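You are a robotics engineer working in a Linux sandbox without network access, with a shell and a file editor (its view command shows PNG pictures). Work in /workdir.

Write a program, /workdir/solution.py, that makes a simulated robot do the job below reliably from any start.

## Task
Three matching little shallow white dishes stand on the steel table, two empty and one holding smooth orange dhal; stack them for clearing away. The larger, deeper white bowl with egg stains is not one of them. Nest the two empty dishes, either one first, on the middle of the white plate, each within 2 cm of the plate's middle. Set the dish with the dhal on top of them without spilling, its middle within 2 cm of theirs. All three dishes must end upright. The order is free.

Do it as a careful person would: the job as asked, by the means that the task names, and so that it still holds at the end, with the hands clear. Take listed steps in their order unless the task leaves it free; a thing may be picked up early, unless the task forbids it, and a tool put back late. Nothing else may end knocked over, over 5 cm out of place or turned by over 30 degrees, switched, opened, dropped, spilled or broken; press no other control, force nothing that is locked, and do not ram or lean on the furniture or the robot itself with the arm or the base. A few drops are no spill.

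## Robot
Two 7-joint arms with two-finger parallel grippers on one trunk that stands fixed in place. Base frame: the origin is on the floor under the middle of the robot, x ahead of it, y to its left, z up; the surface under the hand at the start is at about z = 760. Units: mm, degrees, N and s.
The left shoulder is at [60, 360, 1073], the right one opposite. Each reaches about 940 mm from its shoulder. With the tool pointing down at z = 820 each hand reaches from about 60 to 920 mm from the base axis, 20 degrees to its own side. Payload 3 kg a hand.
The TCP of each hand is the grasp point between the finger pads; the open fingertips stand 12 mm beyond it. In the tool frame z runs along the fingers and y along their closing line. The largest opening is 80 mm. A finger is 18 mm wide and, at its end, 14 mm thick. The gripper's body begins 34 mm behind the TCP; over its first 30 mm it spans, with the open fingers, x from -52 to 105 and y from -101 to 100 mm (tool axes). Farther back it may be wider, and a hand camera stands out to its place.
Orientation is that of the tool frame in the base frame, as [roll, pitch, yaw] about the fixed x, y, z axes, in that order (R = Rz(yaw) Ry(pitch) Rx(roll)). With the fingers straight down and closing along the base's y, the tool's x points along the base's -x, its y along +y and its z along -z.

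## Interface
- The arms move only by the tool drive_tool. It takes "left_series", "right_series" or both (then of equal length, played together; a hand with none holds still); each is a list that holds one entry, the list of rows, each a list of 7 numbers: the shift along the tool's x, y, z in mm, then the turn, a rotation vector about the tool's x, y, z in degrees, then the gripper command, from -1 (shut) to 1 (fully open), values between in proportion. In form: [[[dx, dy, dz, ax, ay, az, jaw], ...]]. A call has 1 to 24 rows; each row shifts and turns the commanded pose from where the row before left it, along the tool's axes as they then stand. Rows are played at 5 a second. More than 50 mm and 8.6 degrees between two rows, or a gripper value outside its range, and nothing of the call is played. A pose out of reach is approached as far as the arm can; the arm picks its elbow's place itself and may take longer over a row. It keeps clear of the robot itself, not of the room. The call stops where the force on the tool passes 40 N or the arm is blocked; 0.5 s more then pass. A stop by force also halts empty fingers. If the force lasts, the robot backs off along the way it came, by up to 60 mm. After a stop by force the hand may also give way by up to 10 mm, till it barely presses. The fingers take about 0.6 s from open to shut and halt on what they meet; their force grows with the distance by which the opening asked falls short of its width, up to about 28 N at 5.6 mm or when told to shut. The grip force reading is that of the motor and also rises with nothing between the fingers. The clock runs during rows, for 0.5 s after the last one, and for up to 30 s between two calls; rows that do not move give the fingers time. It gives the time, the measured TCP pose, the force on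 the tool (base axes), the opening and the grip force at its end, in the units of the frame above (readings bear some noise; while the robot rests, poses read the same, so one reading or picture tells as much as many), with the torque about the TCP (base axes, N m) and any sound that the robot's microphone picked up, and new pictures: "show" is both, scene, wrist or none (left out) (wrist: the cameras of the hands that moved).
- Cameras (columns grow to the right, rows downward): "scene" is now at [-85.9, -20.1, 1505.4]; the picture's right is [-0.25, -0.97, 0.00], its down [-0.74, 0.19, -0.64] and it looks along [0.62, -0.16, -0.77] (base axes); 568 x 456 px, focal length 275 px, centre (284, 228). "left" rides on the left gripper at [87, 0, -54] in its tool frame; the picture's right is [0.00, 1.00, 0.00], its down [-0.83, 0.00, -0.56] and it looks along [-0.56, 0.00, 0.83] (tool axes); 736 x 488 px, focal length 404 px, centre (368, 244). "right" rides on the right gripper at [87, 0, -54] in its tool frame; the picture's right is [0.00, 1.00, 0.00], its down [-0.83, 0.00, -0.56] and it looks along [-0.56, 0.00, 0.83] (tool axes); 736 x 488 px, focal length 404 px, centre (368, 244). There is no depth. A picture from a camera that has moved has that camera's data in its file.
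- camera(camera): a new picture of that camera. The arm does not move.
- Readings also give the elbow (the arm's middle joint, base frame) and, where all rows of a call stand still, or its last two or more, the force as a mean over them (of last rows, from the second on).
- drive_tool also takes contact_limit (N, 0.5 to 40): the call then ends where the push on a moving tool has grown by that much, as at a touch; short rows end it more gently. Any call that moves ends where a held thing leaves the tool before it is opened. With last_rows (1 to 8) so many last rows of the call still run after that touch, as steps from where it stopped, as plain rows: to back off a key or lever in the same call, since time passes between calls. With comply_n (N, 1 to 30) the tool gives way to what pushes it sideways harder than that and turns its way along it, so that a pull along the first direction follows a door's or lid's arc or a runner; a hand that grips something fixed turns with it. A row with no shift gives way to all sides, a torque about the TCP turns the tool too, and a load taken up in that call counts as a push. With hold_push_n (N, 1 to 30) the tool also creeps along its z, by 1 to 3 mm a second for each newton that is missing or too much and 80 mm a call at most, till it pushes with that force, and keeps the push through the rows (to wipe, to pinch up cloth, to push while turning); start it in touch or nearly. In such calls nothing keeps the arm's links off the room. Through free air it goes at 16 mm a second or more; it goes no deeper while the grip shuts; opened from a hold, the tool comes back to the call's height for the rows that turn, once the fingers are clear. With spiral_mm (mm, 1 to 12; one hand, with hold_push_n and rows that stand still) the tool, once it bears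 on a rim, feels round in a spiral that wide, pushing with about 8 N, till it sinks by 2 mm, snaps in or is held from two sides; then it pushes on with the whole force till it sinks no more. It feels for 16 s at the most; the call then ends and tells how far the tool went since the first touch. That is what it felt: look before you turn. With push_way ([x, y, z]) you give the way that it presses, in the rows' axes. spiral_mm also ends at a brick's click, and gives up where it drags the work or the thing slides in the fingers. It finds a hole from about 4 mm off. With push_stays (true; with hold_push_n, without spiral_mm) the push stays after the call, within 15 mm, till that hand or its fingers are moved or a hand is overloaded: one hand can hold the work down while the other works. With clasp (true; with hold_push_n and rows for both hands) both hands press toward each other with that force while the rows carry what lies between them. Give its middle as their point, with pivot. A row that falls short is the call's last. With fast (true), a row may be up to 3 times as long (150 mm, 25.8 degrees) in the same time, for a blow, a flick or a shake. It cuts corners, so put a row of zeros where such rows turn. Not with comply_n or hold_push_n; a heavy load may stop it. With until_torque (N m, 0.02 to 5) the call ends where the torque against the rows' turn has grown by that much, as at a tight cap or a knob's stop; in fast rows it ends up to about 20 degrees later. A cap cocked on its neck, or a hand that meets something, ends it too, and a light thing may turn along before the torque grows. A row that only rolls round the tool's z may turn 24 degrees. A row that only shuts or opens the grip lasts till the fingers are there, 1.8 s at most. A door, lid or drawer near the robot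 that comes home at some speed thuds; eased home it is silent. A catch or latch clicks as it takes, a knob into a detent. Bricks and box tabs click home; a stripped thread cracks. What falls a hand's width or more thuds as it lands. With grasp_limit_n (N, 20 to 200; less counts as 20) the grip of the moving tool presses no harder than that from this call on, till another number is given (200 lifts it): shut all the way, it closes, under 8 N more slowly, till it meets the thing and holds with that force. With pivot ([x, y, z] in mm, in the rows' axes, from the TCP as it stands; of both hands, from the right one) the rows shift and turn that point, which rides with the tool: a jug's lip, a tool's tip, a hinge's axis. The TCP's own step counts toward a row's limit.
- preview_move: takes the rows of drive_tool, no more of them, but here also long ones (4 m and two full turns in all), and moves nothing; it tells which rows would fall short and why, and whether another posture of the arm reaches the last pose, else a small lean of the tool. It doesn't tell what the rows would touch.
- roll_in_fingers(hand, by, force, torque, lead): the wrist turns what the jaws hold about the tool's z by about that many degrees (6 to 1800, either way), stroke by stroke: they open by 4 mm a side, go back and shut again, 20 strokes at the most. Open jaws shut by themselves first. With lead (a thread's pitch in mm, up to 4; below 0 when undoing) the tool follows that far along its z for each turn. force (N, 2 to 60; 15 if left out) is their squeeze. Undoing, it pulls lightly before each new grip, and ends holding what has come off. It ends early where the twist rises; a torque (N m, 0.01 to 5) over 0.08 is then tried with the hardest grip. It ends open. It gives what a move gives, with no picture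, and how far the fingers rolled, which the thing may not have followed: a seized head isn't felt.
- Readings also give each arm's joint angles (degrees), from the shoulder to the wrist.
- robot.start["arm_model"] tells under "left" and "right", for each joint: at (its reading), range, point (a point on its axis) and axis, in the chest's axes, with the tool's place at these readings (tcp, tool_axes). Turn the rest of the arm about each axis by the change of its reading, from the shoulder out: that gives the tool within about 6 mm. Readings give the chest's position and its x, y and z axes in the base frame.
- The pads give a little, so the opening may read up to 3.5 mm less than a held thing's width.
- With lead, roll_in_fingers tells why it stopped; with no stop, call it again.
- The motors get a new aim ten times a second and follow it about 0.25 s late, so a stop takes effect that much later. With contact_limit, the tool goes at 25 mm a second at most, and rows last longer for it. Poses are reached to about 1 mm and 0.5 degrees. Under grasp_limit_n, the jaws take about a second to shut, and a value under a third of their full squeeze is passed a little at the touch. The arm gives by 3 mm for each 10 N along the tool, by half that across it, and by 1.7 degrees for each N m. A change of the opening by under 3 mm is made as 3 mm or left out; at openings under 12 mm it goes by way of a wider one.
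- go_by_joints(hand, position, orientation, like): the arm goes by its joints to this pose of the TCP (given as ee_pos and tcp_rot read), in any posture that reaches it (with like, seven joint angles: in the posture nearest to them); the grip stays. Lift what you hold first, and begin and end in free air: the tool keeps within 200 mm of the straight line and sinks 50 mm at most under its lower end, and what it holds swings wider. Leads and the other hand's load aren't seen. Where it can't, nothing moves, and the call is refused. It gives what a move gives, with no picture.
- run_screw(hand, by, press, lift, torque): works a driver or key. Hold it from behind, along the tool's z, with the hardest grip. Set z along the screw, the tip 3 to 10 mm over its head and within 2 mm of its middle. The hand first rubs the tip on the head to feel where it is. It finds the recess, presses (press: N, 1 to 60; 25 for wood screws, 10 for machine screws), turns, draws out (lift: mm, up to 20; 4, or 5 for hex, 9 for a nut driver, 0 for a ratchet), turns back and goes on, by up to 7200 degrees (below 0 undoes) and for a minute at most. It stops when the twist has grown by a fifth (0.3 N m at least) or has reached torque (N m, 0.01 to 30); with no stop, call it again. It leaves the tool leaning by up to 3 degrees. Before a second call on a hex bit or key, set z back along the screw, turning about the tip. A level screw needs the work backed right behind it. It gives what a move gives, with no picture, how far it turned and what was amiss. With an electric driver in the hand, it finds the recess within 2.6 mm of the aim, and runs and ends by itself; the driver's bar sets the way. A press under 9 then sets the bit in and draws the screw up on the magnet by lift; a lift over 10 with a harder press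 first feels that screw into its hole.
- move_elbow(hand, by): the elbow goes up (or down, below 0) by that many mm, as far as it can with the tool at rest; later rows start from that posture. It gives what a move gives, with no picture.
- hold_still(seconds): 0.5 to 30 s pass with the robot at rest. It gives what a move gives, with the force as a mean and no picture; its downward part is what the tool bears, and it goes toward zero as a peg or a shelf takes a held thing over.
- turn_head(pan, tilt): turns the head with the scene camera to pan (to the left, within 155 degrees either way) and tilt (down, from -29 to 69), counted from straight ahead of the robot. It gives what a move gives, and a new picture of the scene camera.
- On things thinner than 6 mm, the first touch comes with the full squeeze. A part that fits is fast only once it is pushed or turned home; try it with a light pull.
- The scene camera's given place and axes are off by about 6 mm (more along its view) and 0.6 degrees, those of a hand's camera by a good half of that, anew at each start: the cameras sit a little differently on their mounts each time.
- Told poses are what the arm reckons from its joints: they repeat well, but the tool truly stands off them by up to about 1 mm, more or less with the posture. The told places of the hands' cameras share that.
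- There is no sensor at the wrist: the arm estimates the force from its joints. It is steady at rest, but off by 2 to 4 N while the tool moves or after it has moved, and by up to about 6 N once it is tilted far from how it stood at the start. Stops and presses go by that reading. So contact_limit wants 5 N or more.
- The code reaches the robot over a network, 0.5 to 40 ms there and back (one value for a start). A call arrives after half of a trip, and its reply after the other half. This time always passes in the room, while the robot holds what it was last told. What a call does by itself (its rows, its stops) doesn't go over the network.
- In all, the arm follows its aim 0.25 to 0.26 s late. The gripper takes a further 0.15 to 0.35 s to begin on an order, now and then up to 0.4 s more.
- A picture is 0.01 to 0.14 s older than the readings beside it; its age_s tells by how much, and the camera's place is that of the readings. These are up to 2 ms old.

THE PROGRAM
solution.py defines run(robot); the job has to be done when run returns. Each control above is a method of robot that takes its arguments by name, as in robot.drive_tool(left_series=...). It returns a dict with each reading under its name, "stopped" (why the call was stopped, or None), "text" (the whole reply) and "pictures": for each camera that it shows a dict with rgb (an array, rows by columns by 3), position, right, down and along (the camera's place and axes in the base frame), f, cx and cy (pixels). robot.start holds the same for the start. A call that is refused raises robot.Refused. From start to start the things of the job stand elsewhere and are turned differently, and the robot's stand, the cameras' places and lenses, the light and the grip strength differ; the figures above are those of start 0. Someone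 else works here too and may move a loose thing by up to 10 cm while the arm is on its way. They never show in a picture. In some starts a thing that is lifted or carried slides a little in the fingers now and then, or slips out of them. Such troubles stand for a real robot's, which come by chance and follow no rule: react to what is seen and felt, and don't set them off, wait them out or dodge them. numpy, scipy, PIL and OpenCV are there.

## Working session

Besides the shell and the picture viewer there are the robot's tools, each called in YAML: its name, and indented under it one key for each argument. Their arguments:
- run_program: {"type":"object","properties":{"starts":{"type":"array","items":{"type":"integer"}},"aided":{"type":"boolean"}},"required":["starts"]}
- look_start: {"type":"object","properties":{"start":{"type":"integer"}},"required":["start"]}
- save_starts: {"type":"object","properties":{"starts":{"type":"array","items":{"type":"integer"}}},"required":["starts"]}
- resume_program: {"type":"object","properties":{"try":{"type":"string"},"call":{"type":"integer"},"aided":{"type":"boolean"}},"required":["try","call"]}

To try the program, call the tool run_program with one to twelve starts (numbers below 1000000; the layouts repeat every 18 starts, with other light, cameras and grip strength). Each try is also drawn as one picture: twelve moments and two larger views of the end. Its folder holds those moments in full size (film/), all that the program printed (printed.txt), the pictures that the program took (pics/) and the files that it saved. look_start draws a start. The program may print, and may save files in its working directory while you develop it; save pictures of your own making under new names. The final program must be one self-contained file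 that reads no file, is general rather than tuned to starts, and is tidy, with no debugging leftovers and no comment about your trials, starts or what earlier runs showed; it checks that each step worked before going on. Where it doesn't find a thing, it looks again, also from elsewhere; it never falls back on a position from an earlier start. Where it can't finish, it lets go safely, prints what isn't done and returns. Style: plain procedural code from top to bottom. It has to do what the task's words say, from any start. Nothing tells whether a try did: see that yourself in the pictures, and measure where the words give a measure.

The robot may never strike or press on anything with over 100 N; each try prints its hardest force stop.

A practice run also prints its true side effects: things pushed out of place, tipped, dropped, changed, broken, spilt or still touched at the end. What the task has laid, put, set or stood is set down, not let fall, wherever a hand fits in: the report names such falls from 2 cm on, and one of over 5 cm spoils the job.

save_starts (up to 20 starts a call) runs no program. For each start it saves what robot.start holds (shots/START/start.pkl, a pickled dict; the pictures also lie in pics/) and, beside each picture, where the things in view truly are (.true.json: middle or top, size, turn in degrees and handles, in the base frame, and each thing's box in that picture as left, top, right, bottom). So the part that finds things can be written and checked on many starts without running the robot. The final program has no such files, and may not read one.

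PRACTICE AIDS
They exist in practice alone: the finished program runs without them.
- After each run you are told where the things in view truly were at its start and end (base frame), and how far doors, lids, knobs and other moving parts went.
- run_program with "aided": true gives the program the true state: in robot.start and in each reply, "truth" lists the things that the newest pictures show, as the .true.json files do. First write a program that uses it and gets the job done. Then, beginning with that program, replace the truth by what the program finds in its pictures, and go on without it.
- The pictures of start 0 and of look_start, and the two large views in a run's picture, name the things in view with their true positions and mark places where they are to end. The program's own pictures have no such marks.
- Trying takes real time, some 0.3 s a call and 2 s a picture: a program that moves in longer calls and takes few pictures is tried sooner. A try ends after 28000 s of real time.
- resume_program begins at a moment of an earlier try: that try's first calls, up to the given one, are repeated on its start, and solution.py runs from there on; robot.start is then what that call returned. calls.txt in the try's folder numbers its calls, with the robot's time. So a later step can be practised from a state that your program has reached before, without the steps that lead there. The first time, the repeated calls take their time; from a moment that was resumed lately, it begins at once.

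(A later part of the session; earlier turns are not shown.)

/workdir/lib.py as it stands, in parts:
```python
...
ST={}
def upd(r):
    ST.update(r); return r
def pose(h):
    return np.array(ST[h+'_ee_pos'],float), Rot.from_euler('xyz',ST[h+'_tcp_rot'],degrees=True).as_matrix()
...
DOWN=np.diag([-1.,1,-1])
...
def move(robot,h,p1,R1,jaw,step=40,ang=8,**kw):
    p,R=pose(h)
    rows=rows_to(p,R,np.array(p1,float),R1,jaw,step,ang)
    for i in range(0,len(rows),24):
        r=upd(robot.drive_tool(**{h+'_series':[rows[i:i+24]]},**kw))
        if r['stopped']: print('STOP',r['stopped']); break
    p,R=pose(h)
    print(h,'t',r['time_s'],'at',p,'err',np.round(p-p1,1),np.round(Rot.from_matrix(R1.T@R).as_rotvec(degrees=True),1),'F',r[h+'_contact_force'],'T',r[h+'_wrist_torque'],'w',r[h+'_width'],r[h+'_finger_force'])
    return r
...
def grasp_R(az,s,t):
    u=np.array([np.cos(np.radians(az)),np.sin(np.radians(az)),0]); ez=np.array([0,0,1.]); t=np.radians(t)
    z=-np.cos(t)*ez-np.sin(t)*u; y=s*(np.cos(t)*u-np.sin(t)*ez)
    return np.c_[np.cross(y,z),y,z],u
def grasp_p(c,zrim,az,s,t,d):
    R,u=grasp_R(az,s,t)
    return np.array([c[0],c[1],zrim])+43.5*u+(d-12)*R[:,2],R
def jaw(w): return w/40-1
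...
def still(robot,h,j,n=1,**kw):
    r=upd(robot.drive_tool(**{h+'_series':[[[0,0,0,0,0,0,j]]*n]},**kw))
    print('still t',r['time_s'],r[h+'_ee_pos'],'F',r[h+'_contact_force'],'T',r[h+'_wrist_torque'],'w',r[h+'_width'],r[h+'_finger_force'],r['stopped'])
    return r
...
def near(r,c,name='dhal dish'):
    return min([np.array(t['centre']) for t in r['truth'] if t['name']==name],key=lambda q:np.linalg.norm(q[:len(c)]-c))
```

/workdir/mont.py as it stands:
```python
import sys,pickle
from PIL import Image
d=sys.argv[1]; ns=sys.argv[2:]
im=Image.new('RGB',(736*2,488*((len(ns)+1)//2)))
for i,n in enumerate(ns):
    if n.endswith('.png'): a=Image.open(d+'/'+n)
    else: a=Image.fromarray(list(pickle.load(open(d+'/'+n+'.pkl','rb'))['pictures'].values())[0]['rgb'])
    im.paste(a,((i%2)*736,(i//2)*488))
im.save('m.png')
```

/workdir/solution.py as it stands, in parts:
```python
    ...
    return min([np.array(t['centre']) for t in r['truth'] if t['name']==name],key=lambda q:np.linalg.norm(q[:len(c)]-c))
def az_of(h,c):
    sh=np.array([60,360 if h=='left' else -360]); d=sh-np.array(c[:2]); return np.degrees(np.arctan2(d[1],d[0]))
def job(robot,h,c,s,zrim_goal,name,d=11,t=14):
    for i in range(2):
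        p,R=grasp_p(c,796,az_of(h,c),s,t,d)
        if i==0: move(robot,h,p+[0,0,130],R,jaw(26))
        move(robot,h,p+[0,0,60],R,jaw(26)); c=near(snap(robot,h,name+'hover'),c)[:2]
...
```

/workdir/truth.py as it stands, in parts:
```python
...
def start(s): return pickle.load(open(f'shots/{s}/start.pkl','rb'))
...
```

```bash
cd /workdir; d=$(ls -d runs/* | tail -1); sed -e "s/('dhal ', //g; s/\.0//g; s/('used '[^)]*),\?//" $d/printed.txt | cut -c1-170; python3 mont.py $d aover aset bover bset cover cset
```

```text
right t 2.3 at [ 399.4 -450.3 1000.6] err [-0.6 -0.3  0.6] [-0.1  0.  -0. ] F [0.7, 1.8, -0.5] T [-0.17, 0.19, -03] w 80 0.1
left t 4.4 at [503.8 117.1 927.2] err [0.2 0.1 0.2] [-0.3  0.1 -0. ] F [-1.8, 0.7, -1] T [-02, -0.44, -03] w 26.2 0.1
left t 5.3 at [503.5 116.8 856.6] err [-0.1 -0.2 -0.4] [0.3 0.  0.1] F [-2.4, -0.7, -0.5] T [0.14, -0.27, -07] w 26.2 0.1
left t 6 at [503.7 117.1 856.4] err [ 0.1  0.1 -0.6] [0.2 0.  0.1] F [-2, -0.1, -0.7] T [0.19, -0.26, 02] w 26.2 0
left t 7.5 at [503.9 117.3 797.6] err [0.3 0.3 0.6] [-0.4 -0.2  0.1] F [-2, 0, -0.1] T [03, -0.26, -01] w 26.2 0.1
still t 9 [503.9, 117.4, 797.8] F [-1.8, -0.1, -0.5] T [06, -0.18, -03] w 4.5 28.8 None
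STOP stopped in row 6 (left hand): the held thing left the tool; the commanded pose is now the measured one
left t 10.5 at [503.6 117.7 853.2] err [ -0.    0.7 -13.8] [ 0.2 -0.3  0.1] F [-2.1, 0.4, -0.3] T [04, -0.4, -03] w 0 19.8
[[843, 167, 778], 0, [760, 796]),  [520, 107, 778], 0, [760, 796]), [644, -267, 778], 0, [760, 796])]
left t 13.3 at [681.6  21.  866.8] err [ 0.   0.1 -0.2] [ 0.  -0.2  0.1] F [-2.1, 1.7, -0.8] T [-0.16, -0.31, -0.17] w 0 20.5
[[843, 167, 778], 0, [760, 796]),  [520, 107, 778], 0, [760, 796]), [644, -267, 778], 0, [760, 796])]
left t 15.9 at [682.2  20.5 814.8] err [ 0.6 -0.4  0.8] [0.3 0.2 0. ] F [-1.3, 0.7, -1.3] T [-0.11, -0.34, 09] w 0 20.6
12 [[843, 167, 778], 0, [760, 796]),  [520, 107, 778], 0, [760, 796]), [644, -267, 778], 0, [760, 796])]
left t 16.6 at [681.6  20.5 809.4] err [ 0.  -0.4 -0.6] [-0.4 -0.1  0.1] F [-1.8, 2.1, -1.6] T [-0.15, -0.34, 01] w 0 20.8
8 [[843, 167, 778], 0, [760, 796]),  [520, 107, 778], 0, [760, 796]), [644, -267, 778], 0, [760, 796])]
left t 17.3 at [681.2  21.2 807.9] err [-0.4  0.3 -0.1] [ 0.1 -0.3 -0.3] F [-1.6, 1.7, -1.6] T [-0.12, -0.23, -08] w 0 20.4
6 [[843, 167, 778], 0, [760, 796]),  [520, 107, 778], 0, [760, 796]), [644, -267, 778], 0, [760, 796])]
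left t 18 at [681.9  21.3 806. ] err [0.3 0.4 0. ] [0.2 0.3 0. ] F [-2.4, 0, -2.9] T [08, -0.32, -01] w 0 19.9
4 [[843, 167, 778], 0, [760, 796]),  [520, 107, 778], 0, [760, 796]), [644, -267, 778], 0, [760, 796])]
left t 18.7 at [681.6  20.5 804.5] err [ 0.  -0.4  0.5] [-0.2  0.   0.1] F [-2.5, 0.1, -1.9] T [0.17, -0.42, 07] w 0 20.1
2 [[843, 167, 778], 0, [760, 796]),  [520, 107, 778], 0, [760, 796]), [644, -267, 778], 0, [760, 796])]
left t 19.4 at [681.8  21.2 801.9] err [ 0.2  0.3 -0.1] [-0.2  0.   0.1] F [-2.2, -0.2, -1.4] T [07, -0.41, -03] w 0 20.6
0 [[843, 167, 778], 0, [760, 796]),  [520, 107, 778], 0, [760, 796]), [644, -267, 778], 0, [760, 796])]
left t 20.1 at [681.8  21.5 799.8] err [ 0.2  0.6 -0.2] [ 0.3 -0.1  0.1] F [-2.2, -0.7, -1.6] T [0.21, -0.41, 04] w 0 20.8
-2 [[843, 167, 778], 0, [760, 796]),  [520, 107, 778], 0, [760, 796]), [644, -267, 778], 0, [760, 796])]
left t 20.8 at [680.5  20.1 797.7] err [-1.1 -0.8 -0.3] [-0.2  0.   0.1] F [-2.7, 0, -0.9] T [0.2, -0.41, 0.12] w 0 20.7
-4 [[843, 167, 778], 0, [760, 796]),  [520, 107, 778], 0, [760, 796]), [644, -267, 778], 0, [760, 796])]
still t 22.2 [680.6, 20.1, 797.7] F [-2.8, 0.1, -0.2] T [0.18, -0.34, 01] w 14 0 None
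[[843, 167, 778], 0, [760, 796]),  [520, 107, 778], 0, [760, 796]), [644, -267, 778], 0, [760, 796])]
left t 23.3 at [676.   23.7 821.6] err [ 0.7  0.7 -0.4] [-0.2  0.   0.1] F [-1.6, 0.5, -0.8] T [0.24, -0.39, -06] w 14 0.1
left t 24.2 at [680.   20.  867.1] err [-0.6 -0.1 -0.6] [ 0.2 -0.1  0.1] F [-1.4, 1.7, -1.2] T [-0.18, -0.55, -09] w 14 0
[[843, 167, 778], 0, [760, 796]),  [520, 107, 778], 0, [760, 796]), [644, -267, 778], 0, [760, 796])]
left t 25.1 at [680.5  20.7 928.3] err [-0.1  0.6  0.6] [ 0.3 -0.1  0.1] F [-2, -0.8, -1.7] T [0.34, -0.35, -06] w 14 0
left t 26.6 at [800.5 176.6 926.2] err [-0.  -0.9 -0.8] [-0.5  0.3 -0. ] F [0, 0.7, -2.7] T [-0.1, -0.21, -07] w 26 0.1
left t 27.5 at [801.2 178.3 857.8] err [0.7 0.8 0.8] [ 0.4 -0.2  0.1] F [-1.8, 3.4, 0.5] T [-0.17, -0.3, -0.17] w 26 0.1
left t 28.2 at [800.5 177.1 856.2] err [-0.  -0.4 -0.8] [-0.1  0.3 -0. ] F [-1.9, 1.7, -0.3] T [-09, -0.54, -01] w 26 0
left t 29.6 at [800.4 177.8 797.4] err [-0.1  0.3  0.4] [-0.2 -0.2  0.1] F [-1.9, 0.2, -0.7] T [0.21, -0.4, 06] w 26 0.1
still t 31.3 [800.4, 177.8, 797.5] F [-1.9, 0.3, -0.9] T [0.19, -0.4, 09] w 4.2 28.4 None
left t 33.2 at [799.7 178.  866.2] err [-0.8  0.5 -0.8] [-0.  -0.3 -0.4] F [0.2, -0.2, -0.4] T [-01, 0, -05] w 4.2 28.2
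[[842, 168, 847], 1, [829, 866]),  [520, 107, 778], 0, [760, 796]), [644, -267, 778], 0, [760, 796])]
left t 35.9 at [681.1  20.5 867.5] err [-0.5 -0.4  0.5] [ 0.   0.3 -0.2] F [-2.8, 1.3, -2.2] T [-02, -0.47, 01] w 4.2 28.2
[[719, 0, 848], 1, [829, 867]),  [520, 107, 778], 0, [760, 796]), [644, -267, 778], 0, [760, 796])]
left t 38 at [681.6  21.  827.3] err [0.  0.1 0.3] [0.2 0.3 0.2] F [-1, -0.3, -1] T [0.19, -0.28, 08] w 4.2 28.2
12 [[719, 0, 808], 1, [789, 827]),  [520, 107, 778], 0, [760, 796]), [644, -267, 778], 0, [760, 796])]
left t 38.7 at [682.4  20.5 822.3] err [ 0.8 -0.4 -0.7] [ 0.  -0.2  0.4] F [-1.2, -0.5, -0.5] T [0.11, -0.22, 0.15] w 4.2 27.7
8 [[720, 0, 803], 0, [785, 821]),  [520, 107, 778], 0, [760, 796]), [644, -267, 778], 0, [760, 796])]
left t 39.4 at [681.8  22.  821.1] err [0.2 1.1 0.1] [ 0.1  0.1 -0.3] F [-1.1, 0, -1.7] T [04, -0.26, 0.13] w 4.2 27.3
6 [[719, 1, 802], 1, [783, 821]),  [520, 107, 778], 0, [760, 796]), [644, -267, 778], 0, [760, 796])]
left t 40.1 at [681.3  20.6 819.6] err [-0.3 -0.3  0.6] [-0.2 -0.3 -0.1] F [-1.3, 0.3, -1.6] T [06, -0.36, 0] w 4.2 27.7
4 [[719, 0, 800], 0, [782, 819]),  [520, 107, 778], 0, [760, 796]), [644, -267, 778], 0, [760, 796])]
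left t 40.8 at [681.6  20.6 817. ] err [ 0.  -0.3  0. ] [-0.   0.3  0.2] F [-0.9, 1.3, -1] T [03, -0.27, 03] w 4.2 27.5
2 [[719, 0, 798], 1, [779, 816]),  [520, 107, 778], 0, [760, 796]), [644, -267, 778], 0, [760, 796])]
left t 41.5 at [681.2  20.7 813.7] err [-0.4 -0.2 -1.3] [ 0.3  0.  -0.2] F [-0.6, 1.3, 0.1] T [-0.19, -0.26, 09] w 4.2 28.3
0 [[719, 0, 795], 1, [776, 814]),  [520, 107, 778], 0, [760, 796]), [644, -267, 778], 0, [760, 796])]
left t 42.2 at [681.8  21.3 813.9] err [0.2 0.4 0.9] [-0.2 -0.1  0.2] F [-1.5, 0.2, -1.3] T [09, -0.2, -05] w 4.2 27.8
-2 [[719, 1, 794], 0, [776, 813]),  [520, 107, 778], 0, [760, 796]), [644, -267, 778], 0, [760, 796])]
left t 43 at [681.9  21.  810.4] err [ 0.3  0.1 -0.6] [-0.2 -0.1  0.2] F [-2.1, 0.4, -1.5] T [04, -0.43, 01] w 4.2 28.4
-4 [[719, 0, 791], 0, [773, 809]),  [520, 107, 778], 0, [760, 796]), [644, -267, 778], 0, [760, 796])]
still t 44.3 [681.8, 20.7, 810.5] F [-1.8, 0.1, -1.1] T [09, -0.41, 07] w 14.2 0 None
[[720, 0, 784], 0, [766, 802]),  [520, 107, 778], 0, [760, 796]), [644, -267, 778], 0, [760, 796])]
left t 45.4 at [676.6  23.7 835.1] err [0.1 0.1 0.3] [-0.1  0.1 -0.3] F [-1, 1.2, -1.6] T [-0.17, -0.43, -0.14] w 14.2 0.1
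left t 46.3 at [681.7  20.8 880.1] err [-0.1  0.1 -0.4] [ 0.2 -0.3  0.4] F [-1, -0.1, -0.8] T [04, -0.29, -05] w 14.2 0.1
[[720, 0, 784], 0, [766, 802]),  [520, 107, 778], 0, [760, 796]), [644, -267, 778], 0, [760, 796])]
left t 47.2 at [681.3  20.4 941.2] err [-0.5 -0.3  0.7] [-0.1 -0.  -0.1] F [0, 1.4, -2.2] T [-0.12, -0.27, -05] w 14.2 0
left t 50.1 at [401.1 400.5 998.3] err [ 1.1  0.5 -1.7] [ 0.5 -0.1  0.3] F [-1.3, 0.7, -1.4] T [-0.27, -0.28, 0.15] w 79.8 0.1
right t 52.8 at [ 601.1 -273.8  927. ] err [0.3 0.1 0. ] [-0.1 -0.2  0.1] F [-2.3, -2.1, 1.7] T [0.16, -0.17, -05] w 25.8 0.1
right t 53.7 at [ 599.9 -273.2  857.4] err [-0.9  0.7  0.4] [ 0.2  0.  -0.1] F [-0.1, 0.5, 0.3] T [-03, -0.12, -0.1] w 25.8 0
right t 54.5 at [ 601.1 -273.7  857.2] err [0.3 0.2 0.2] [ 0.3  0.  -0.1] F [0.2, 0.5, 0.1] T [-04, -05, -08] w 25.8 0
right t 56 at [ 601.  -273.8  796.6] err [ 0.2  0.1 -0.4] [-0.2  0.2 -0.1] F [-0.6, -1.6, -1] T [0.19, -05, 06] w 25.8 0.1
still t 57.5 [601, -273.8, 796.7] F [-0.4, -1.5, -0.8] T [0.17, -01, 06] w 4 28 None
STOP stopped in row 6 (right hand): the held thing left the tool; the commanded pose is now the measured one
right t 59 at [ 601.  -273.6  846.7] err [  0.2   0.3 -20.3] [-0.2  0.2 -0. ] F [-0.6, -1.2, -1.8] T [09, -04, 06] w 0 22
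[[720, 0, 784], 0, [766, 802]),  [520, 107, 778], 0, [760, 796]), [625, -269, 778], 0, [760, 796])]
right t 62.4 at [681.5 -21.4 867.1] err [-0.1 -0.5  0.1] [ 0.2  0.  -0.2] F [0.5, -2, -1.4] T [0.29, 07, -05] w 0 21.6
[[720, 0, 784], 0, [766, 802]),  [520, 107, 778], 0, [760, 796]), [625, -269, 778], 0, [760, 796])]
right t 64 at [680.9 -20.6 840. ] err [-0.7  0.3  0. ] [ 0.2  0.  -0.2] F [-1.5, -0.4, -0.6] T [07, -0.12, 02] w 0 22.2
12 [[720, 0, 784], 0, [766, 802]),  [520, 107, 778], 0, [760, 796]), [625, -269, 778], 0, [760, 796])]
right t 64.7 at [681.6 -20.8 836. ] err [0.  0.1 0. ] [-0.6  0.   0.3] F [-2.5, 0.3, 0] T [06, -0.26, -0.1] w 0 21.9
8 [[720, 0, 784], 0, [766, 802]),  [520, 107, 778], 0, [760, 796]), [625, -269, 778], 0, [760, 796])]
right t 65.4 at [682.  -20.8 833.4] err [ 0.4  0.1 -0.6] [ 0.2  0.  -0.2] F [-3, -1.4, -0.4] T [0.2, -0.32, -01] w 0 21.5
6 [[720, 0, 784], 0, [766, 802]),  [520, 107, 778], 0, [760, 796]), [625, -269, 778], 0, [760, 796])]
right t 66.1 at [681.9 -20.7 832.3] err [0.3 0.2 0.3] [ 0.2 -0.1  0.3] F [-2.9, -0.7, 0.1] T [0.11, -0.26, -05] w 0 21.9
4 [[720, 0, 784], 0, [766, 802]),  [520, 107, 778], 0, [760, 796]), [625, -269, 778], 0, [760, 796])]
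right t 66.8 at [681.2 -21.  831. ] err [-0.4 -0.1  1. ] [-0.2 -0.2 -0.3] F [-0.5, -1.9, -0.7] T [0.25, -02, -04] w 0 21.5
2 [[720, 0, 784], 0, [766, 802]),  [520, 107, 778], 0, [760, 796]), [625, -269, 778], 0, [760, 796])]
right t 67.6 at [681.4 -21.4 827.4] err [-0.2 -0.5 -0.6] [ 0.2  0.  -0.2] F [-1.4, -1.5, -1] T [0.26, -09, -07] w 0 22.4
0 [[720, 0, 784], 0, [766, 802]),  [520, 107, 778], 0, [760, 796]), [625, -269, 778], 0, [760, 796])]
right t 68.3 at [681.5 -20.3 825.3] err [-0.1  0.6 -0.7] [-0.1  0.3  0.4] F [-0.6, -1.4, 0] T [0.22, 0, -02] w 0 21.4
-2 [[720, 0, 784], 0, [766, 802]),  [520, 107, 778], 0, [760, 796]), [625, -269, 778], 0, [760, 796])]
right t 69 at [681.9 -21.3 824.3] err [ 0.3 -0.4  0.3] [-0.2 -0.2 -0.3] F [-0.9, -1.3, 0.3] T [0.17, -05, -07] w 0 21.5
-4 [[720, 0, 784], 0, [766, 802]),  [520, 107, 778], 0, [760, 796]), [625, -269, 778], 0, [760, 796])]
still t 70.6 [682, -21.4, 824.3] F [-1, -1.2, 0.3] T [0.16, -05, -07] w 14 0 None
[[720, 0, 784], 0, [766, 802]),  [520, 107, 778], 0, [760, 796]), [625, -269, 778], 0, [760, 796])]
right t 71.7 at [676.4 -24.5 848.1] err [-0.3 -0.2 -0.5] [ 0.1 -0.1  0.3] F [1.1, -1.1, -2.5] T [0.26, 0.11, -05] w 14 0.1
right t 72.6 at [682.8 -21.3 894.2] err [ 0.8  0.1 -0.1] [ 0.3  0.  -0.2] F [-1.3, -1.6, -1.2] T [0.24, -0.12, 0] w 14 0.1
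[[720, 0, 784], 0, [766, 802]),  [520, 107, 778], 0, [760, 796]), [625, -269, 778], 0, [760, 796])]
right t 73.5 at [680.9 -21.7 955. ] err [-1.1 -0.3  0.7] [-0.1 -0.   0.1] F [-0.3, 0.4, -2] T [04, -03, -07] w 14 0
```

View /workdir/m.png

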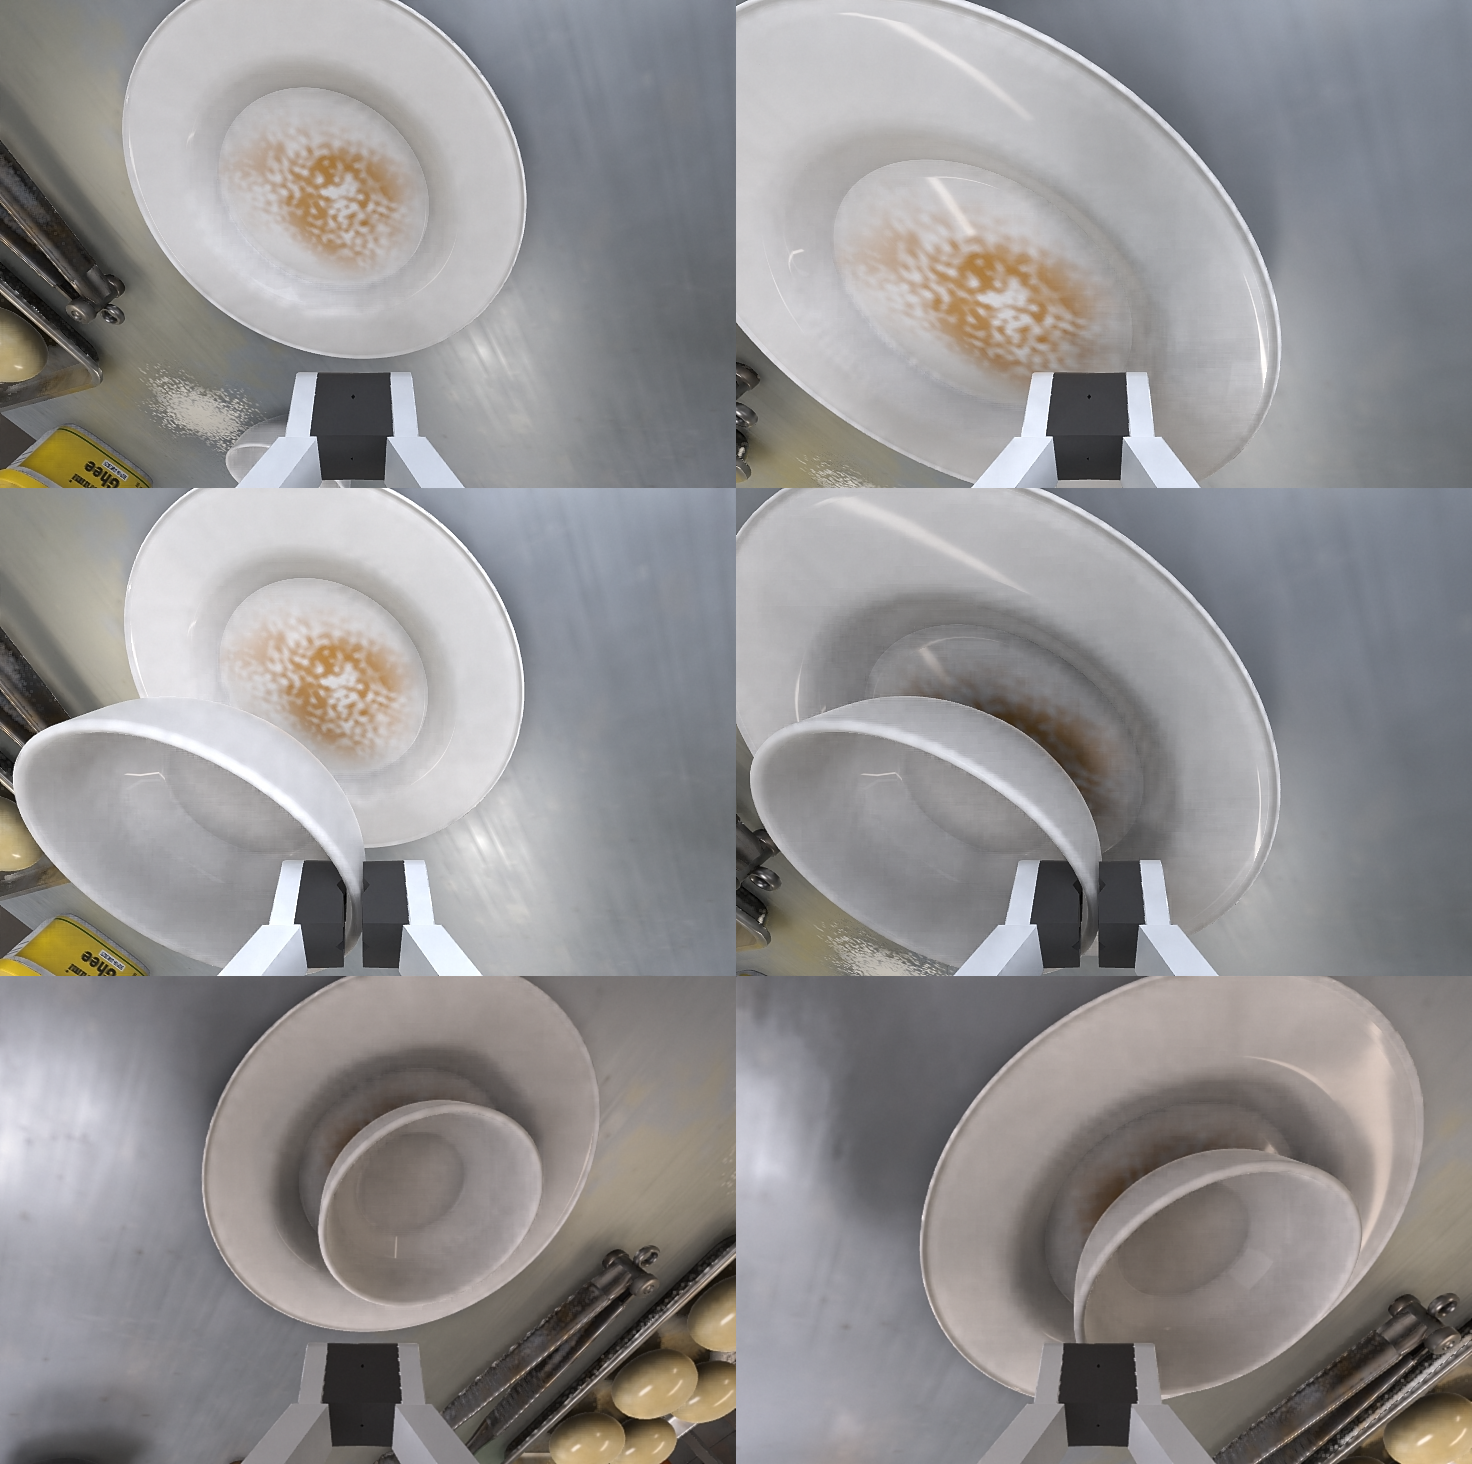

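```bash
cd /workdir; python3 - <<'E'
s=open('lib.py').read()
s=s.replace("    print(h,'t',r['time_s'],'at'","    if V: print(h,'t',r['time_s'],'at'").replace("    print('still t'","    if V: print('still t'").replace("ST={}","ST={}; V=0")
s+='''
def az_of(h,c):
    sh=np.array([60,360 if h=='left' else -360]); d=sh-np.array(c[:2]); return np.degrees(np.arctan2(d[1],d[0]))
def nt(r,c):
    return min([t for t in r['truth'] if t['name']=='dhal dish'],key=lambda t:np.linalg.norm(np.array(t['centre'])[:len(c)]-c))
'''
open('lib.py','w').write(s)
E
cat > exp4.py <<'E'
def trial(robot,h,c,s,t,d,daz=0):
    for i in range(2):
        p,R=grasp_p(c,796,az_of(h,c)+daz,s,t,d)
        r=move(robot,h,p+[0,0,50],R,jaw(26)); c=near(r,c)[:2]
    p,R=grasp_p(c,796,az_of(h,c)+daz,s,t,d)
    move(robot,h,p,R,jaw(26),step=15)
    r=still(robot,h,-1,3)
    o=f't{t} d{d} w{r[h+"_width"]} f{r[h+"_finger_force"]}:'
    for dz in (10,20,30,40,50,60,60,60,30,10,0):
        r=move(robot,h,p+[0,0,dz],R,-1,step=10)
        q=nt(r,c)
        o+=f' {dz}:{q["centre"][2]-778-(r[h+"_ee_pos"][2]-p[2]):.0f}/{q["tilt"]}/{r[h+"_width"]}'
        if r['stopped'] or r[h+'_width']<0.3: o+=f' LOST at {r["time_s"]} {q["centre"]} from {c}'; break
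    print(o)
    r=still(robot,h,jaw(26),3)
    p,_=pose(h)
    r=move(robot,h,p+[0,0,50],R,jaw(26))
    return near(r,c)[:2]
def run(robot):
    upd(robot.start)
    c=[542,96]
    p,R=grasp_p(c,796,az_of('left',c),1,11,11); move(robot,'left',p+[0,0,130],R,jaw(26))
    for t,d in [(14,11),(14,11),(11,11),(14,14),(11,14),(14,8),(11,8),(17,11),(8,11)]:
        c=trial(robot,'left',c,1,t,d)
    move(robot,'left',[400,400,1000],DOWN,1)
    c=[644,-267]
    p,R=grasp_p(c,796,az_of('right',c),-1,11,11); move(robot,'right',p+[0,0,130],R,jaw(26))
    for t,d in [(14,11),(14,11),(11,11),(14,14),(11,14),(14,9)]:
        c=trial(robot,'right',c,-1,t,d)
E
cat lib.py exp4.py > solution.py
```

```text
(no output)
```

run_program:
  starts: [0]
  aided: true

```text
start 0: the program ran to its end; ended at 245 s after 252 calls; force stops 0; side effects: none; picture: runs/006_start0/film.png
truly, at the start (base frame, mm): dhal dish middle [843.0, 167.0, 778.0], turned -19.0 degrees; used plate middle [720.0, 0.0, 770.0], turned -91.0 degrees; dhal dish middle [542.0, 96.0, 778.0], turned 122.0 degrees; dhal dish middle [644.0, -267.0, 778.0], turned 105.0 degrees; dough crumb middle [670.0, 315.0, 761.0], turned -90.0 degrees; egg middle [504.0, 512.0, 856.0], turned 1.0 degrees; egg middle [562.0, 544.0, 820.0], turned 135.0 degrees; egg middle [533.0, 571.0, 840.0], turned -20.0 degrees; egg middle [627.0, 519.0, 786.0], turned -135.0 degrees; steel basin middle [603.0, 561.0, 822.0], turned -90.0 degrees; egg middle [678.0, 510.0, 785.0], turned 119.0 degrees; egg middle [603.0, 564.0, 786.0], turned 80.0 degrees; oil brush middle [750.0, -345.0, 766.0], turned -78.0 degrees; egg middle [658.0, 551.0, 785.0], turned 64.0 degrees; blue paper slip middle [786.0, 435.0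, 760.0], its own corners [[779.0, 465.0, 760.0], [768.0, 409.0, 760.0], [793.0, 405.0, 760.0], [804.0, 461.0, 760.0]], 100% lying open; egg middle [565.0, 609.0, 820.0], turned -18.0 degrees
truly, at the end (base frame, mm): dhal dish middle [843.0, 167.0, 778.0], turned -19.0 degrees; used plate middle [720.0, 0.0, 770.0], turned -91.0 degrees; dhal dish middle [539.0, 96.0, 778.0], turned 112.0 degrees; dhal dish middle [632.0, -269.0, 778.0], turned 120.0 degrees; oil brush middle [750.0, -345.0, 766.0], turned -78.0 degrees; egg middle [504.0, 512.0, 856.0], turned 1.0 degrees; egg middle [533.0, 571.0, 840.0], turned -20.0 degrees; egg middle [562.0, 544.0, 820.0], turned 135.0 degrees; steel turner middle [550.0, -600.0, 770.0], turned -90.0 degrees; steel oil dish middle [890.0, -340.0, 784.0], turned -90.0 degrees; steel basin middle [603.0, 561.0, 822.0], turned -90.0 degrees; egg middle [627.0, 519.0, 786.0], turned -135.0 degrees; egg middle [603.0, 564.0, 786.0], turned 80.0 degrees; fork middle [840.0, -480.0, 771.0], turned -2.0 degrees; egg middle [558.0, 659.0, 827.0], turned 163.0 degrees; steel tongs middle [895.0, -126.0, 775.0], turned -93.0 degrees
t14 d11 w4.2 f28.2: 10:-0/0/4.2 20:-1/0/4.2 30:0/1/4.2 40:-1/0/4.2 50:0/0/4.2 60:-0/0/4.2 60:-1/0/4.2 60:-0/0/4.2 30:-0/0/4.2 10:-1/0/4.2 0:-1/0/4.2
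t14 d11 w4.2 f28.1: 10:-0/1/4.2 20:0/1/4.2 30:0/1/4.2 40:-0/1/4.2 50:0/1/4.2 60:-0/1/4.2 60:-0/1/4.2 60:-1/0/4.2 30:-0/0/4.2 10:-0/0/4.2 0:-0/1/4.2
t11 d11 w4.2 f27.7: 10:-2/2/4.2 20:-2/3/4.2 30:-1/2/4.2 40:-2/2/4.2 50:-1/2/4.2 60:-2/2/4.2 60:-2/2/4.2 60:-3/3/4.2 30:-2/2/4.2 10:-1/2/4.2 0:-1/1/4.2
t14 d14 w4.2 f27.9: 10:-4/1/4.5 20:-4/0/4.2 30:-4/0/4.2 40:-4/1/4.2 50:-4/1/4.2 60:-4/0/4.2 60:-4/1/4.0 60:-4/0/4.0 30:-4/0/4.0 10:-4/0/4.0 0:-4/1/4.2
t11 d14 w4.2 f28.4: 10:-3/3/4.2 20:-2/2/4.2 30:-2/2/4.2 40:-2/2/4.2 50:-2/3/4.2 60:-2/2/4.2 60:-2/2/4.2 60:-3/2/4.2 30:-2/2/4.2 10:-3/3/4.0 0:-2/1/4.0
t14 d8 w3.8 f27.8: 10:0/1/3.8 20:-0/1/3.8 30:0/1/3.8 40:-0/1/3.8 50:-0/1/3.8 60:-0/0/3.8 60:0/0/3.8 60:1/1/3.8 30:0/1/3.8 10:-1/0/3.8 0:-0/1/3.8
t11 d8 w3.8 f27.8: 10:-2/2/3.8 20:-2/2/3.8 30:-2/2/3.8 40:-2/3/3.8 50:-2/2/3.8 60:-2/3/3.8 60:-2/2/3.8 60:-3/2/3.8 30:-3/3/3.8 10:-3/2/3.8 0:-1/0/3.8
t17 d11 w3.5 f28.1: 10:2/3/3.5 20:2/3/3.5 30:1/2/3.5 40:2/3/3.5 50:2/3/3.5 60:2/3/3.5 60:1/3/3.5 60:2/3/3.5 30:2/3/3.5 10:2/2/3.5 0:1/3/3.5
t8 d11 w4.0 f27.8: 10:-5/6/3.5 20:-14/19/6.5 30:-6/5/3.5 40:-5/5/3.5 50:-6/5/3.5 60:-7/6/2.5 60:-7/6/2.5 60:-7/6/2.5 30:-6/5/2.5 10:-7/6/2.5 0:-3/0/2.8
STOP stopped in row 1 (right hand): the held thing left the tool; the commanded pose is now the measured one
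t14 d11 w4.0 f27.9: 10:1/0/4.0 20:1/1/4.0 30:1/0/4.0 40:-31/32/3.0 50:-42/0/0.0 LOST at 161.6 [635.0, -271.0, 778.0] from [ 644. -267.]
t14 d11 w4.5 f27.9: 10:0/1/4.5 20:-0/1/4.5 30:0/1/4.5 40:0/1/4.5 50:0/1/4.5 60:-1/1/4.2 60:-1/1/4.2 60:-1/1/4.2 30:-1/0/4.2 10:-1/0/4.2 0:-1/1/4.2
t11 d11 w4.2 f27.8: 10:-2/3/4.0 20:-13/16/7.5 30:-8/4/3.8 40:-7/4/3.8 50:-7/4/3.8 60:-8/4/3.8 60:-7/3/3.8 60:-8/4/3.8 30:-8/4/3.8 10:-8/4/3.8 0:-5/0/4.0
t14 d14 w4.0 f27.8: 10:-0/1/4.0 20:1/1/4.0 30:1/1/4.0 40:0/1/4.0 50:0/1/4.0 60:0/1/4.0 60:1/1/4.0 60:0/0/4.0 30:0/1/4.0 10:0/1/4.0 0:1/1/4.0
t11 d14 w4.0 f28.2: 10:-3/3/4.0 20:-2/2/4.0 30:-2/2/4.0 40:-2/3/4.0 50:-2/3/4.0 60:-2/3/4.0 60:-2/2/4.0 60:-2/2/4.0 30:-3/3/4.0 10:-2/3/4.0 0:-2/1/4.0
t14 d9 w3.8 f27.5: 10:0/1/3.8 20:0/1/3.5 30:-0/1/3.5 40:-0/1/3.5 50:0/1/3.5 60:0/1/3.5 60:0/0/3.5 60:0/1/3.5 30:0/1/3.5 10:0/1/3.5 0:-0/1/3.8
```

```bash
cd /workdir; cat > exp5.py <<'E'
N=[0]
def shot(robot,h,name):
    N[0]+=1
    r=upd(robot.camera(camera=h)); pic=r['pictures'][h]
    pickle.dump(dict(pictures={h:pic},truth=r['truth'],pose=pose(h),width=ST[h+'_width'],hand=h),open(f'{N[0]:03d}_{name}.pkl','wb'))
    return r
def reach(h,c): return np.hypot(c[0]-60,c[1]-(360 if h=='left' else -360))
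PARK={'left':[320,520,1060],'right':[320,-520,1060]}
def sq(q): return f"{[int(v) for v in q['centre']]}/{q['tilt']}"
def job(robot,c,g,level,d,t=14):
    h=min(PARK,key=lambda h:max(reach(h,c),reach(h,g)))
    o='right' if h=='left' else 'left'
    if np.linalg.norm(pose(o)[0]-PARK[o])>20: move(robot,o,PARK[o],DOWN,1)
    s=1 if h=='left' else -1
    zg=802+13*level
    for attempt in range(4):
        p,R=grasp_p(c,796,az_of(h,c),s,t,d)
        move(robot,h,p+[0,0,130],R,jaw(26)); shot(robot,h,'high')
        for i in range(3):
            q=nt(ST,c); c=np.array(q['centre'][:2]); zr=q['centre'][2]+18
            p,R=grasp_p(c,zr,az_of(h,c),s,t,d)
            move(robot,h,p+[0,0,55],R,jaw(26)); r=shot(robot,h,'hover')
            if np.linalg.norm(near(r,c)[:2]-c)<2: break
            print('  MOVED',c,sq(nt(r,c)))
        move(robot,h,p,R,jaw(26),step=15); shot(robot,h,'down')
        r=still(robot,h,-1,3); t0=r['time_s']; shot(robot,h,'shut')
        line=f'{h} L{level} w{r[h+"_width"]} f{r[h+"_finger_force"]}'
        zc=max(zg-13+8+36,796+45) if level else 796+45
        r=move(robot,h,[p[0],p[1],zc],R,-1,step=10); q=nt(r,c); shot(robot,h,'up')
        line+=f' up {sq(q)} dz{q["centre"][2]+18-r[h+"_ee_pos"][2]-(zr-p[2]):.0f}'
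        if r[h+'_width']>0.5:
            g=near(r,g,'used plate')
            for i in range(3):
                p,R=grasp_p(g,zg,az_of(h,g),s,t,d)
                r=move(robot,h,[p[0],p[1],zc],R,-1,step=20,ang=4); shot(robot,h,'over')
                g2=near(r,g,'used plate')
                if np.linalg.norm(g2-g)<3 or r[h+'_width']<0.5: break
                print('  PLATE MOVED',g,g2); g=g2
            here=pose(h)[0]-43.5*grasp_R(az_of(h,g),s,t)[1]
            q=nt(r,here-[0,0,18]); c=np.array(q['centre'][:2])
            dz=q["centre"][2]+18-r[h+"_ee_pos"][2]-(zg-p[2])
            line+=f' over {sq(q)} dz{dz:.0f}'
        if r[h+'_width']<0.5:
            r=upd(robot.hold_still(seconds=1)); q=nt(r,q['centre']); c=np.array(q['centre'][:2])
            print(line,'LOST after',round(r['time_s']-t0-1.5,1),sq(q),'plate',g); shot(robot,h,'lost')
            continue
        r=move(robot,h,p+[0,0,8-dz],R,-1,step=8,contact_limit=8)
        if not r['stopped']: r=move(robot,h,p+[0,0,-5-dz],R,-1,step=1.5,contact_limit=5)
        q=nt(r,[g[0],g[1],900]); shot(robot,h,'set')
        line+=f' set {sq(q)} tcp{r[h+"_ee_pos"][2]} F{r[h+"_contact_force"][2]} w{r[h+"_width"]}'
        r=still(robot,h,jaw(14),3); q=nt(r,[g[0],g[1],900]); shot(robot,h,'open')
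        line+=f' open {sq(q)}'
        p,_=pose(h)
        move(robot,h,p-R[:,2]*25,R,jaw(14),step=10)
        r=move(robot,h,p+[0,0,70],R,jaw(14)); shot(robot,h,'done'); q=nt(r,[g[0],g[1],900])
        print(line,'done',sq(q),'plate',near(r,g,'used plate'))
        move(robot,h,p+[0,0,130],R,jaw(14)); shot(robot,h,'high')
        return
def run(robot):
    upd(robot.start)
    ds=[np.array(t['centre'][:2]) for t in robot.start['truth'] if t['name']=='dhal dish']
    g=near(robot.start,[700,0],'used plate')
    ds.sort(key=lambda c:-c[1])
    for level,c in enumerate([ds[1],ds[0],ds[2]]):
        job(robot,c,near(ST,g,'used plate'),level,[14,10,10][level])
E
sed -i "s/if r\['stopped'\]: print('STOP',r\['stopped'\]); break/if r['stopped']: print('  STOP',r['stopped'][:90]); break/" lib.py
cat lib.py exp5.py > solution.py
```

```text
(no output)
```

run_program:
  starts: [1,2,9]
  aided: true

```text
start 1: the program ran to its end; ended at 86 s after 93 calls; force stops 0; side effects: dhal dish broken; spilled 25 ml or g; dhal dish was dropped, not set down; something was spilt; picture: runs/007_start1/film.png
truly, at the start (base frame, mm): dhal dish middle [821.0, 146.0, 778.0], turned 166.0 degrees; used plate middle [762.0, -96.0, 770.0], turned 85.0 degrees; dhal dish middle [518.0, 105.0, 778.0], turned -8.0 degrees; dhal dish middle [510.0, -129.0, 778.0], turned -7.0 degrees; egg middle [504.0, 512.0, 856.0], turned 1.0 degrees; egg middle [524.0, 493.0, 820.0], turned -7.0 degrees; dough crumb middle [670.0, 315.0, 761.0], turned -90.0 degrees; egg middle [552.0, 481.0, 785.0], turned -166.0 degrees; egg middle [599.0, 481.0, 785.0], turned 173.0 degrees; egg middle [641.0, 469.0, 785.0], turned 87.0 degrees; egg middle [562.0, 544.0, 820.0],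 turned 135.0 degrees; egg middle [534.0, 571.0, 840.0], turned -20.0 degrees; egg middle [579.0, 523.0, 785.0], turned 149.0 degrees; egg middle [532.0, 528.0, 785.0], turned 104.0 degrees; egg middle [627.0, 519.0, 786.0], turned -135.0 degrees; steel basin middle [604.0, 561.0, 822.0], turned -90.0 degrees
truly, at the end (base frame, mm): dhal dish middle [759.0, -97.0, 805.0], turned 150.0 degrees; used plate middle [762.0, -96.0, 770.0], turned 85.0 degrees; dhal dish middle [765.0, -95.0, 784.0], turned -31.0 degrees; dhal dish middle [7455.0, -16245.0, -60015.0], turned -156.0 degrees; steel tongs middle [895.0, -126.0, 775.0], turned -93.0 degrees; egg middle [504.0, 512.0, 856.0], turned 1.0 degrees; oil brush middle [750.0, -345.0, 766.0], turned -78.0 degrees; egg middle [534.0, 571.0, 840.0], turned -20.0 degrees; egg middle [522.0, 633.0, 826.0], turned 90.0 degrees; steel oil dish middle [890.0, -340.0, 784.0], turned -90.0 degrees; egg middle [562.0, 544.0, 820.0], turned 135.0 degrees; dough ball middle [1024.0, -80.0, 781.0]; dough ball middle [1026.0, -166.0, 781.0]; egg middle [565.0, 609.0, 820.0], turned -18.0 degrees; dough ball middle [1021.0, 5.0, 781.0]; egg middle [559.0, 659.0, 827.0], turned 163.0 degrees
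  STOP stopped in row 8 (right hand): the force on the tool changed by as much as was asked; the 
right L0 w4.4 f26.1 up [518, 104, 825]/1 dz0 over [761, -97, 827]/1 dz1 set [762, -96, 784]/1 tcp799.8 F0.5 w4.4 open [762, -97, 784]/0 done [762, -97, 784]/0 plate [762. -96. 770.]
  STOP stopped in row 5 (left hand): the force on the tool changed by as much as was asked; the c
left L1 w4.2 f26.2 up [821, 147, 827]/1 dz2 over [762, -95, 826]/0 dz1 set [762, -96, 804]/0 tcp822.9 F1.7 w4.2 open [763, -96, 804]/0 done [763, -96, 804]/0 plate [762. -96. 770.]
  STOP stopped in row 7 (right hand): the held thing left the tool; the commanded pose is now the
right L2 w3.6 f26.3 up [472, -158, 780]/3 dz-59 LOST after 1.9 [470, -160, 778]/0 plate [762. -96. 770.]
  STOP stopped in row 6 (right hand): the held thing left the tool; the commanded pose is now the
right L2 w4.4 f25.9 up [372, -168, 352]/157 dz-477 LOST after 1.6 [762, -96, 784]/0 plate [762. -96. 770.]
  STOP stopped in row 9 (right hand): the force on the tool changed by as much as was asked; the 
right L2 w13.4 f25.9 up [761, -99, 784]/0 dz-53 over [756, -99, 848]/20 dz9 set [756, -98, 809]/19 tcp819.8 F0.6 w9.7 open [759, -97, 805]/4 done [759, -97, 805]/4 plate [762. -96. 770.]

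start 2: the program ran to its end; ended at 68 s after 69 calls; force stops 0; side effects: dhal dish tipped; picture: runs/007_start2/film.png
truly, at the start (base frame, mm): dhal dish middle [693.0, 218.0, 778.0], turned -153.0 degrees; used plate middle [599.0, -12.0, 770.0], turned 176.0 degrees; dhal dish middle [351.0, 190.0, 778.0], turned -177.0 degrees; dhal dish middle [439.0, -216.0, 778.0], turned -106.0 degrees; dough crumb middle [520.0, 365.0, 761.0], turned -90.0 degrees; dough crumb middle [541.0, 364.0, 761.0], turned -90.0 degrees; fried crumb middle [595.0, 421.0, 761.0], turned -90.0 degrees; egg middle [354.0, 562.0, 856.0], turned 1.0 degrees; oil brush middle [600.0, -295.0, 766.0], turned -78.0 degrees; steel tongs middle [745.0, -76.0, 775.0], turned -93.0 degrees; egg middle [528.0, 560.0, 785.0], turned 119.0 degrees; egg middle [477.0, 569.0, 786.0], turned -135.0 degrees; egg middle [429.0, 573.0, 785.0], turned 149.0 degrees; egg middle [413.0, 594.0, 820.0], turned 135.0 degrees; blue paper slip middle [636.0, 485.0, 760.0], its own corners [[629.0, 515.0, 760.0], [618.0, 459.0, 760.0], [643.0, 455.0, 760.0], [654.0, 511.0, 760.0]], 100% lying open; square steel pan middle [690.0, 476.0, 810.0], turned -124.0 degrees
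truly, at the end (base frame, mm): dhal dish middle [616.0, 15.0, 814.0], turned -180.0 degrees; used plate middle [599.0, -12.0, 770.0], turned 176.0 degrees; dhal dish middle [612.0, 8.0, 784.0], turned 156.0 degrees; dhal dish middle [599.0, -14.0, 822.0], turned -93.0 degrees; egg middle [354.0, 562.0, 856.0], turned 1.0 degrees; egg middle [384.0, 621.0, 840.0], turned -20.0 degrees; egg middle [413.0, 594.0, 820.0], turned 135.0 degrees; steel tongs middle [745.0, -76.0, 775.0], turned -93.0 degrees; steel basin middle [454.0, 611.0, 822.0], turned -90.0 degrees; egg middle [429.0, 573.0, 785.0], turned 149.0 degrees; egg middle [461.0, 679.0, 822.0], turned 93.0 degrees; egg middle [453.0, 614.0, 786.0], turned 80.0 degrees; egg middle [477.0, 569.0, 786.0], turned -135.0 degrees; egg middle [445.0, 657.0, 785.0], turned 103.0 degrees; egg middle [508.0, 601.0, 785.0], turned 64.0 degrees; oil brush middle [600.0, -295.0, 766.0], turned -78.0 degrees
  STOP stopped in row 8 (right hand): the force on the tool changed by as much as was asked; the 
right L0 w3.9 f24.0 up [350, 188, 825]/0 dz0 over [597, -13, 827]/1 dz1 set [598, -11, 784]/0 tcp800.2 F2.5 w3.9 open [598, -11, 784]/0 done [598, -11, 784]/0 plate [599. -12. 770.]
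  STOP stopped in row 4 (left hand): the force on the tool changed by as much as was asked; the c
left L1 w2.6 f24.4 up [691, 217, 826]/0 dz0 over [599, -12, 826]/1 dz0 set [599, -13, 804]/0 tcp823.7 F-0.8 w2.6 open [599, -12, 804]/0 done [599, -12, 804]/0 plate [599. -12. 770.]
  STOP stopped in row 4 (right hand): the force on the tool changed by as much as was asked; the 
right L2 w4.4 f24.3 up [438, -215, 839]/0 dz-0 over [598, -13, 840]/1 dz1 set [599, -13, 822]/4 tcp838.6 F5.1 w4.7 open [599, -14, 822]/4 done [599, -14, 822]/4 plate [599. -12. 770.]

start 9: the program ran to its end; ended at 73 s after 68 calls; force stops 0; side effects: none; picture: runs/007_start9/film.png
truly, at the start (base frame, mm): dhal dish middle [887.0, 109.0, 778.0], turned 46.0 degrees; used plate middle [794.0, -75.0, 770.0], turned -84.0 degrees; dhal dish middle [591.0, 81.0, 778.0], turned 133.0 degrees; dhal dish middle [589.0, -425.0, 778.0], turned -91.0 degrees; egg middle [554.0, 462.0, 856.0], turned 1.0 degrees; egg middle [574.0, 443.0, 820.0], turned -7.0 degrees; dough crumb middle [720.0, 265.0, 761.0], turned -90.0 degrees; egg middle [584.0, 520.0, 840.0], turned -20.0 degrees; egg middle [612.0, 494.0, 820.0], turned 135.0 degrees; egg middle [691.0, 419.0, 785.0], turned 87.0 degrees; egg middle [629.0, 472.0, 785.0], turned 149.0 degrees; steel basin middle [654.0, 511.0, 822.0], turned -90.0 degrees; egg middle [677.0, 469.0, 786.0], turned -135.0 degrees; egg middle [615.0, 559.0, 820.0], turned -18.0 degrees; egg middle [653.0, 514.0, 786.0], turned 80.0 degrees; egg middle [728.0, 460.0, 785.0], turned 119.0 degrees
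truly, at the end (base frame, mm): dhal dish middle [793.0, -74.0, 804.0], turned 33.0 degrees; used plate middle [794.0, -75.0, 770.0], turned -84.0 degrees; dhal dish middle [795.0, -76.0, 784.0], turned 112.0 degrees; dhal dish middle [795.0, -77.0, 824.0], turned -65.0 degrees; steel tongs middle [945.0, -176.0, 775.0], turned -93.0 degrees; egg middle [554.0, 462.0, 856.0], turned 1.0 degrees; egg middle [584.0, 520.0, 840.0], turned -20.0 degrees; egg middle [572.0, 583.0, 826.0], turned 90.0 degrees; dough ball middle [1071.0, -45.0, 781.0]; dough ball middle [1074.0, -130.0, 781.0]; egg middle [612.0, 494.0, 820.0], turned 135.0 degrees; egg middle [615.0, 559.0, 820.0], turned -18.0 degrees; egg middle [609.0, 609.0, 827.0], turned 163.0 degrees; oil brush middle [800.0, -395.0, 766.0], turned -78.0 degrees; dough ball middle [1075.0, -216.0, 781.0]; steel oil dish middle [940.0, -390.0, 784.0], turned -90.0 degrees
truly, parts that move: kitchen scale tare button slides from 0 (shut) to 2 (open) mm: -0 at the start, -0 to -0 on the way, -0 at the end
  STOP stopped in row 7 (right hand): the force on the tool changed by as much as was asked; the 
right L0 w2.7 f26.1 up [592, 80, 825]/1 dz0 over [794, -77, 827]/1 dz1 set [795, -77, 785]/1 tcp799.9 F3.2 w2.7 open [795, -76, 784]/0 done [795, -76, 784]/0 plate [794. -75. 770.]
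  STOP stopped in row 3 (left hand): the force on the tool changed by as much as was asked; the c
left L1 w3.0 f25.7 up [886, 110, 826]/0 dz0 over [793, -73, 827]/0 dz1 set [794, -74, 804]/0 tcp823.6 F0.7 w3.0 open [794, -74, 804]/0 done [794, -74, 804]/0 plate [794. -75. 770.]
  STOP stopped in row 4 (right hand): the force on the tool changed by as much as was asked; the 
right L2 w3.5 f26.4 up [588, -426, 840]/1 dz1 over [794, -77, 842]/1 dz1 set [795, -76, 824]/0 tcp842.6 F1.4 w3.5 open [795, -77, 824]/0 done [795, -77, 824]/0 plate [794. -75. 770.]
```

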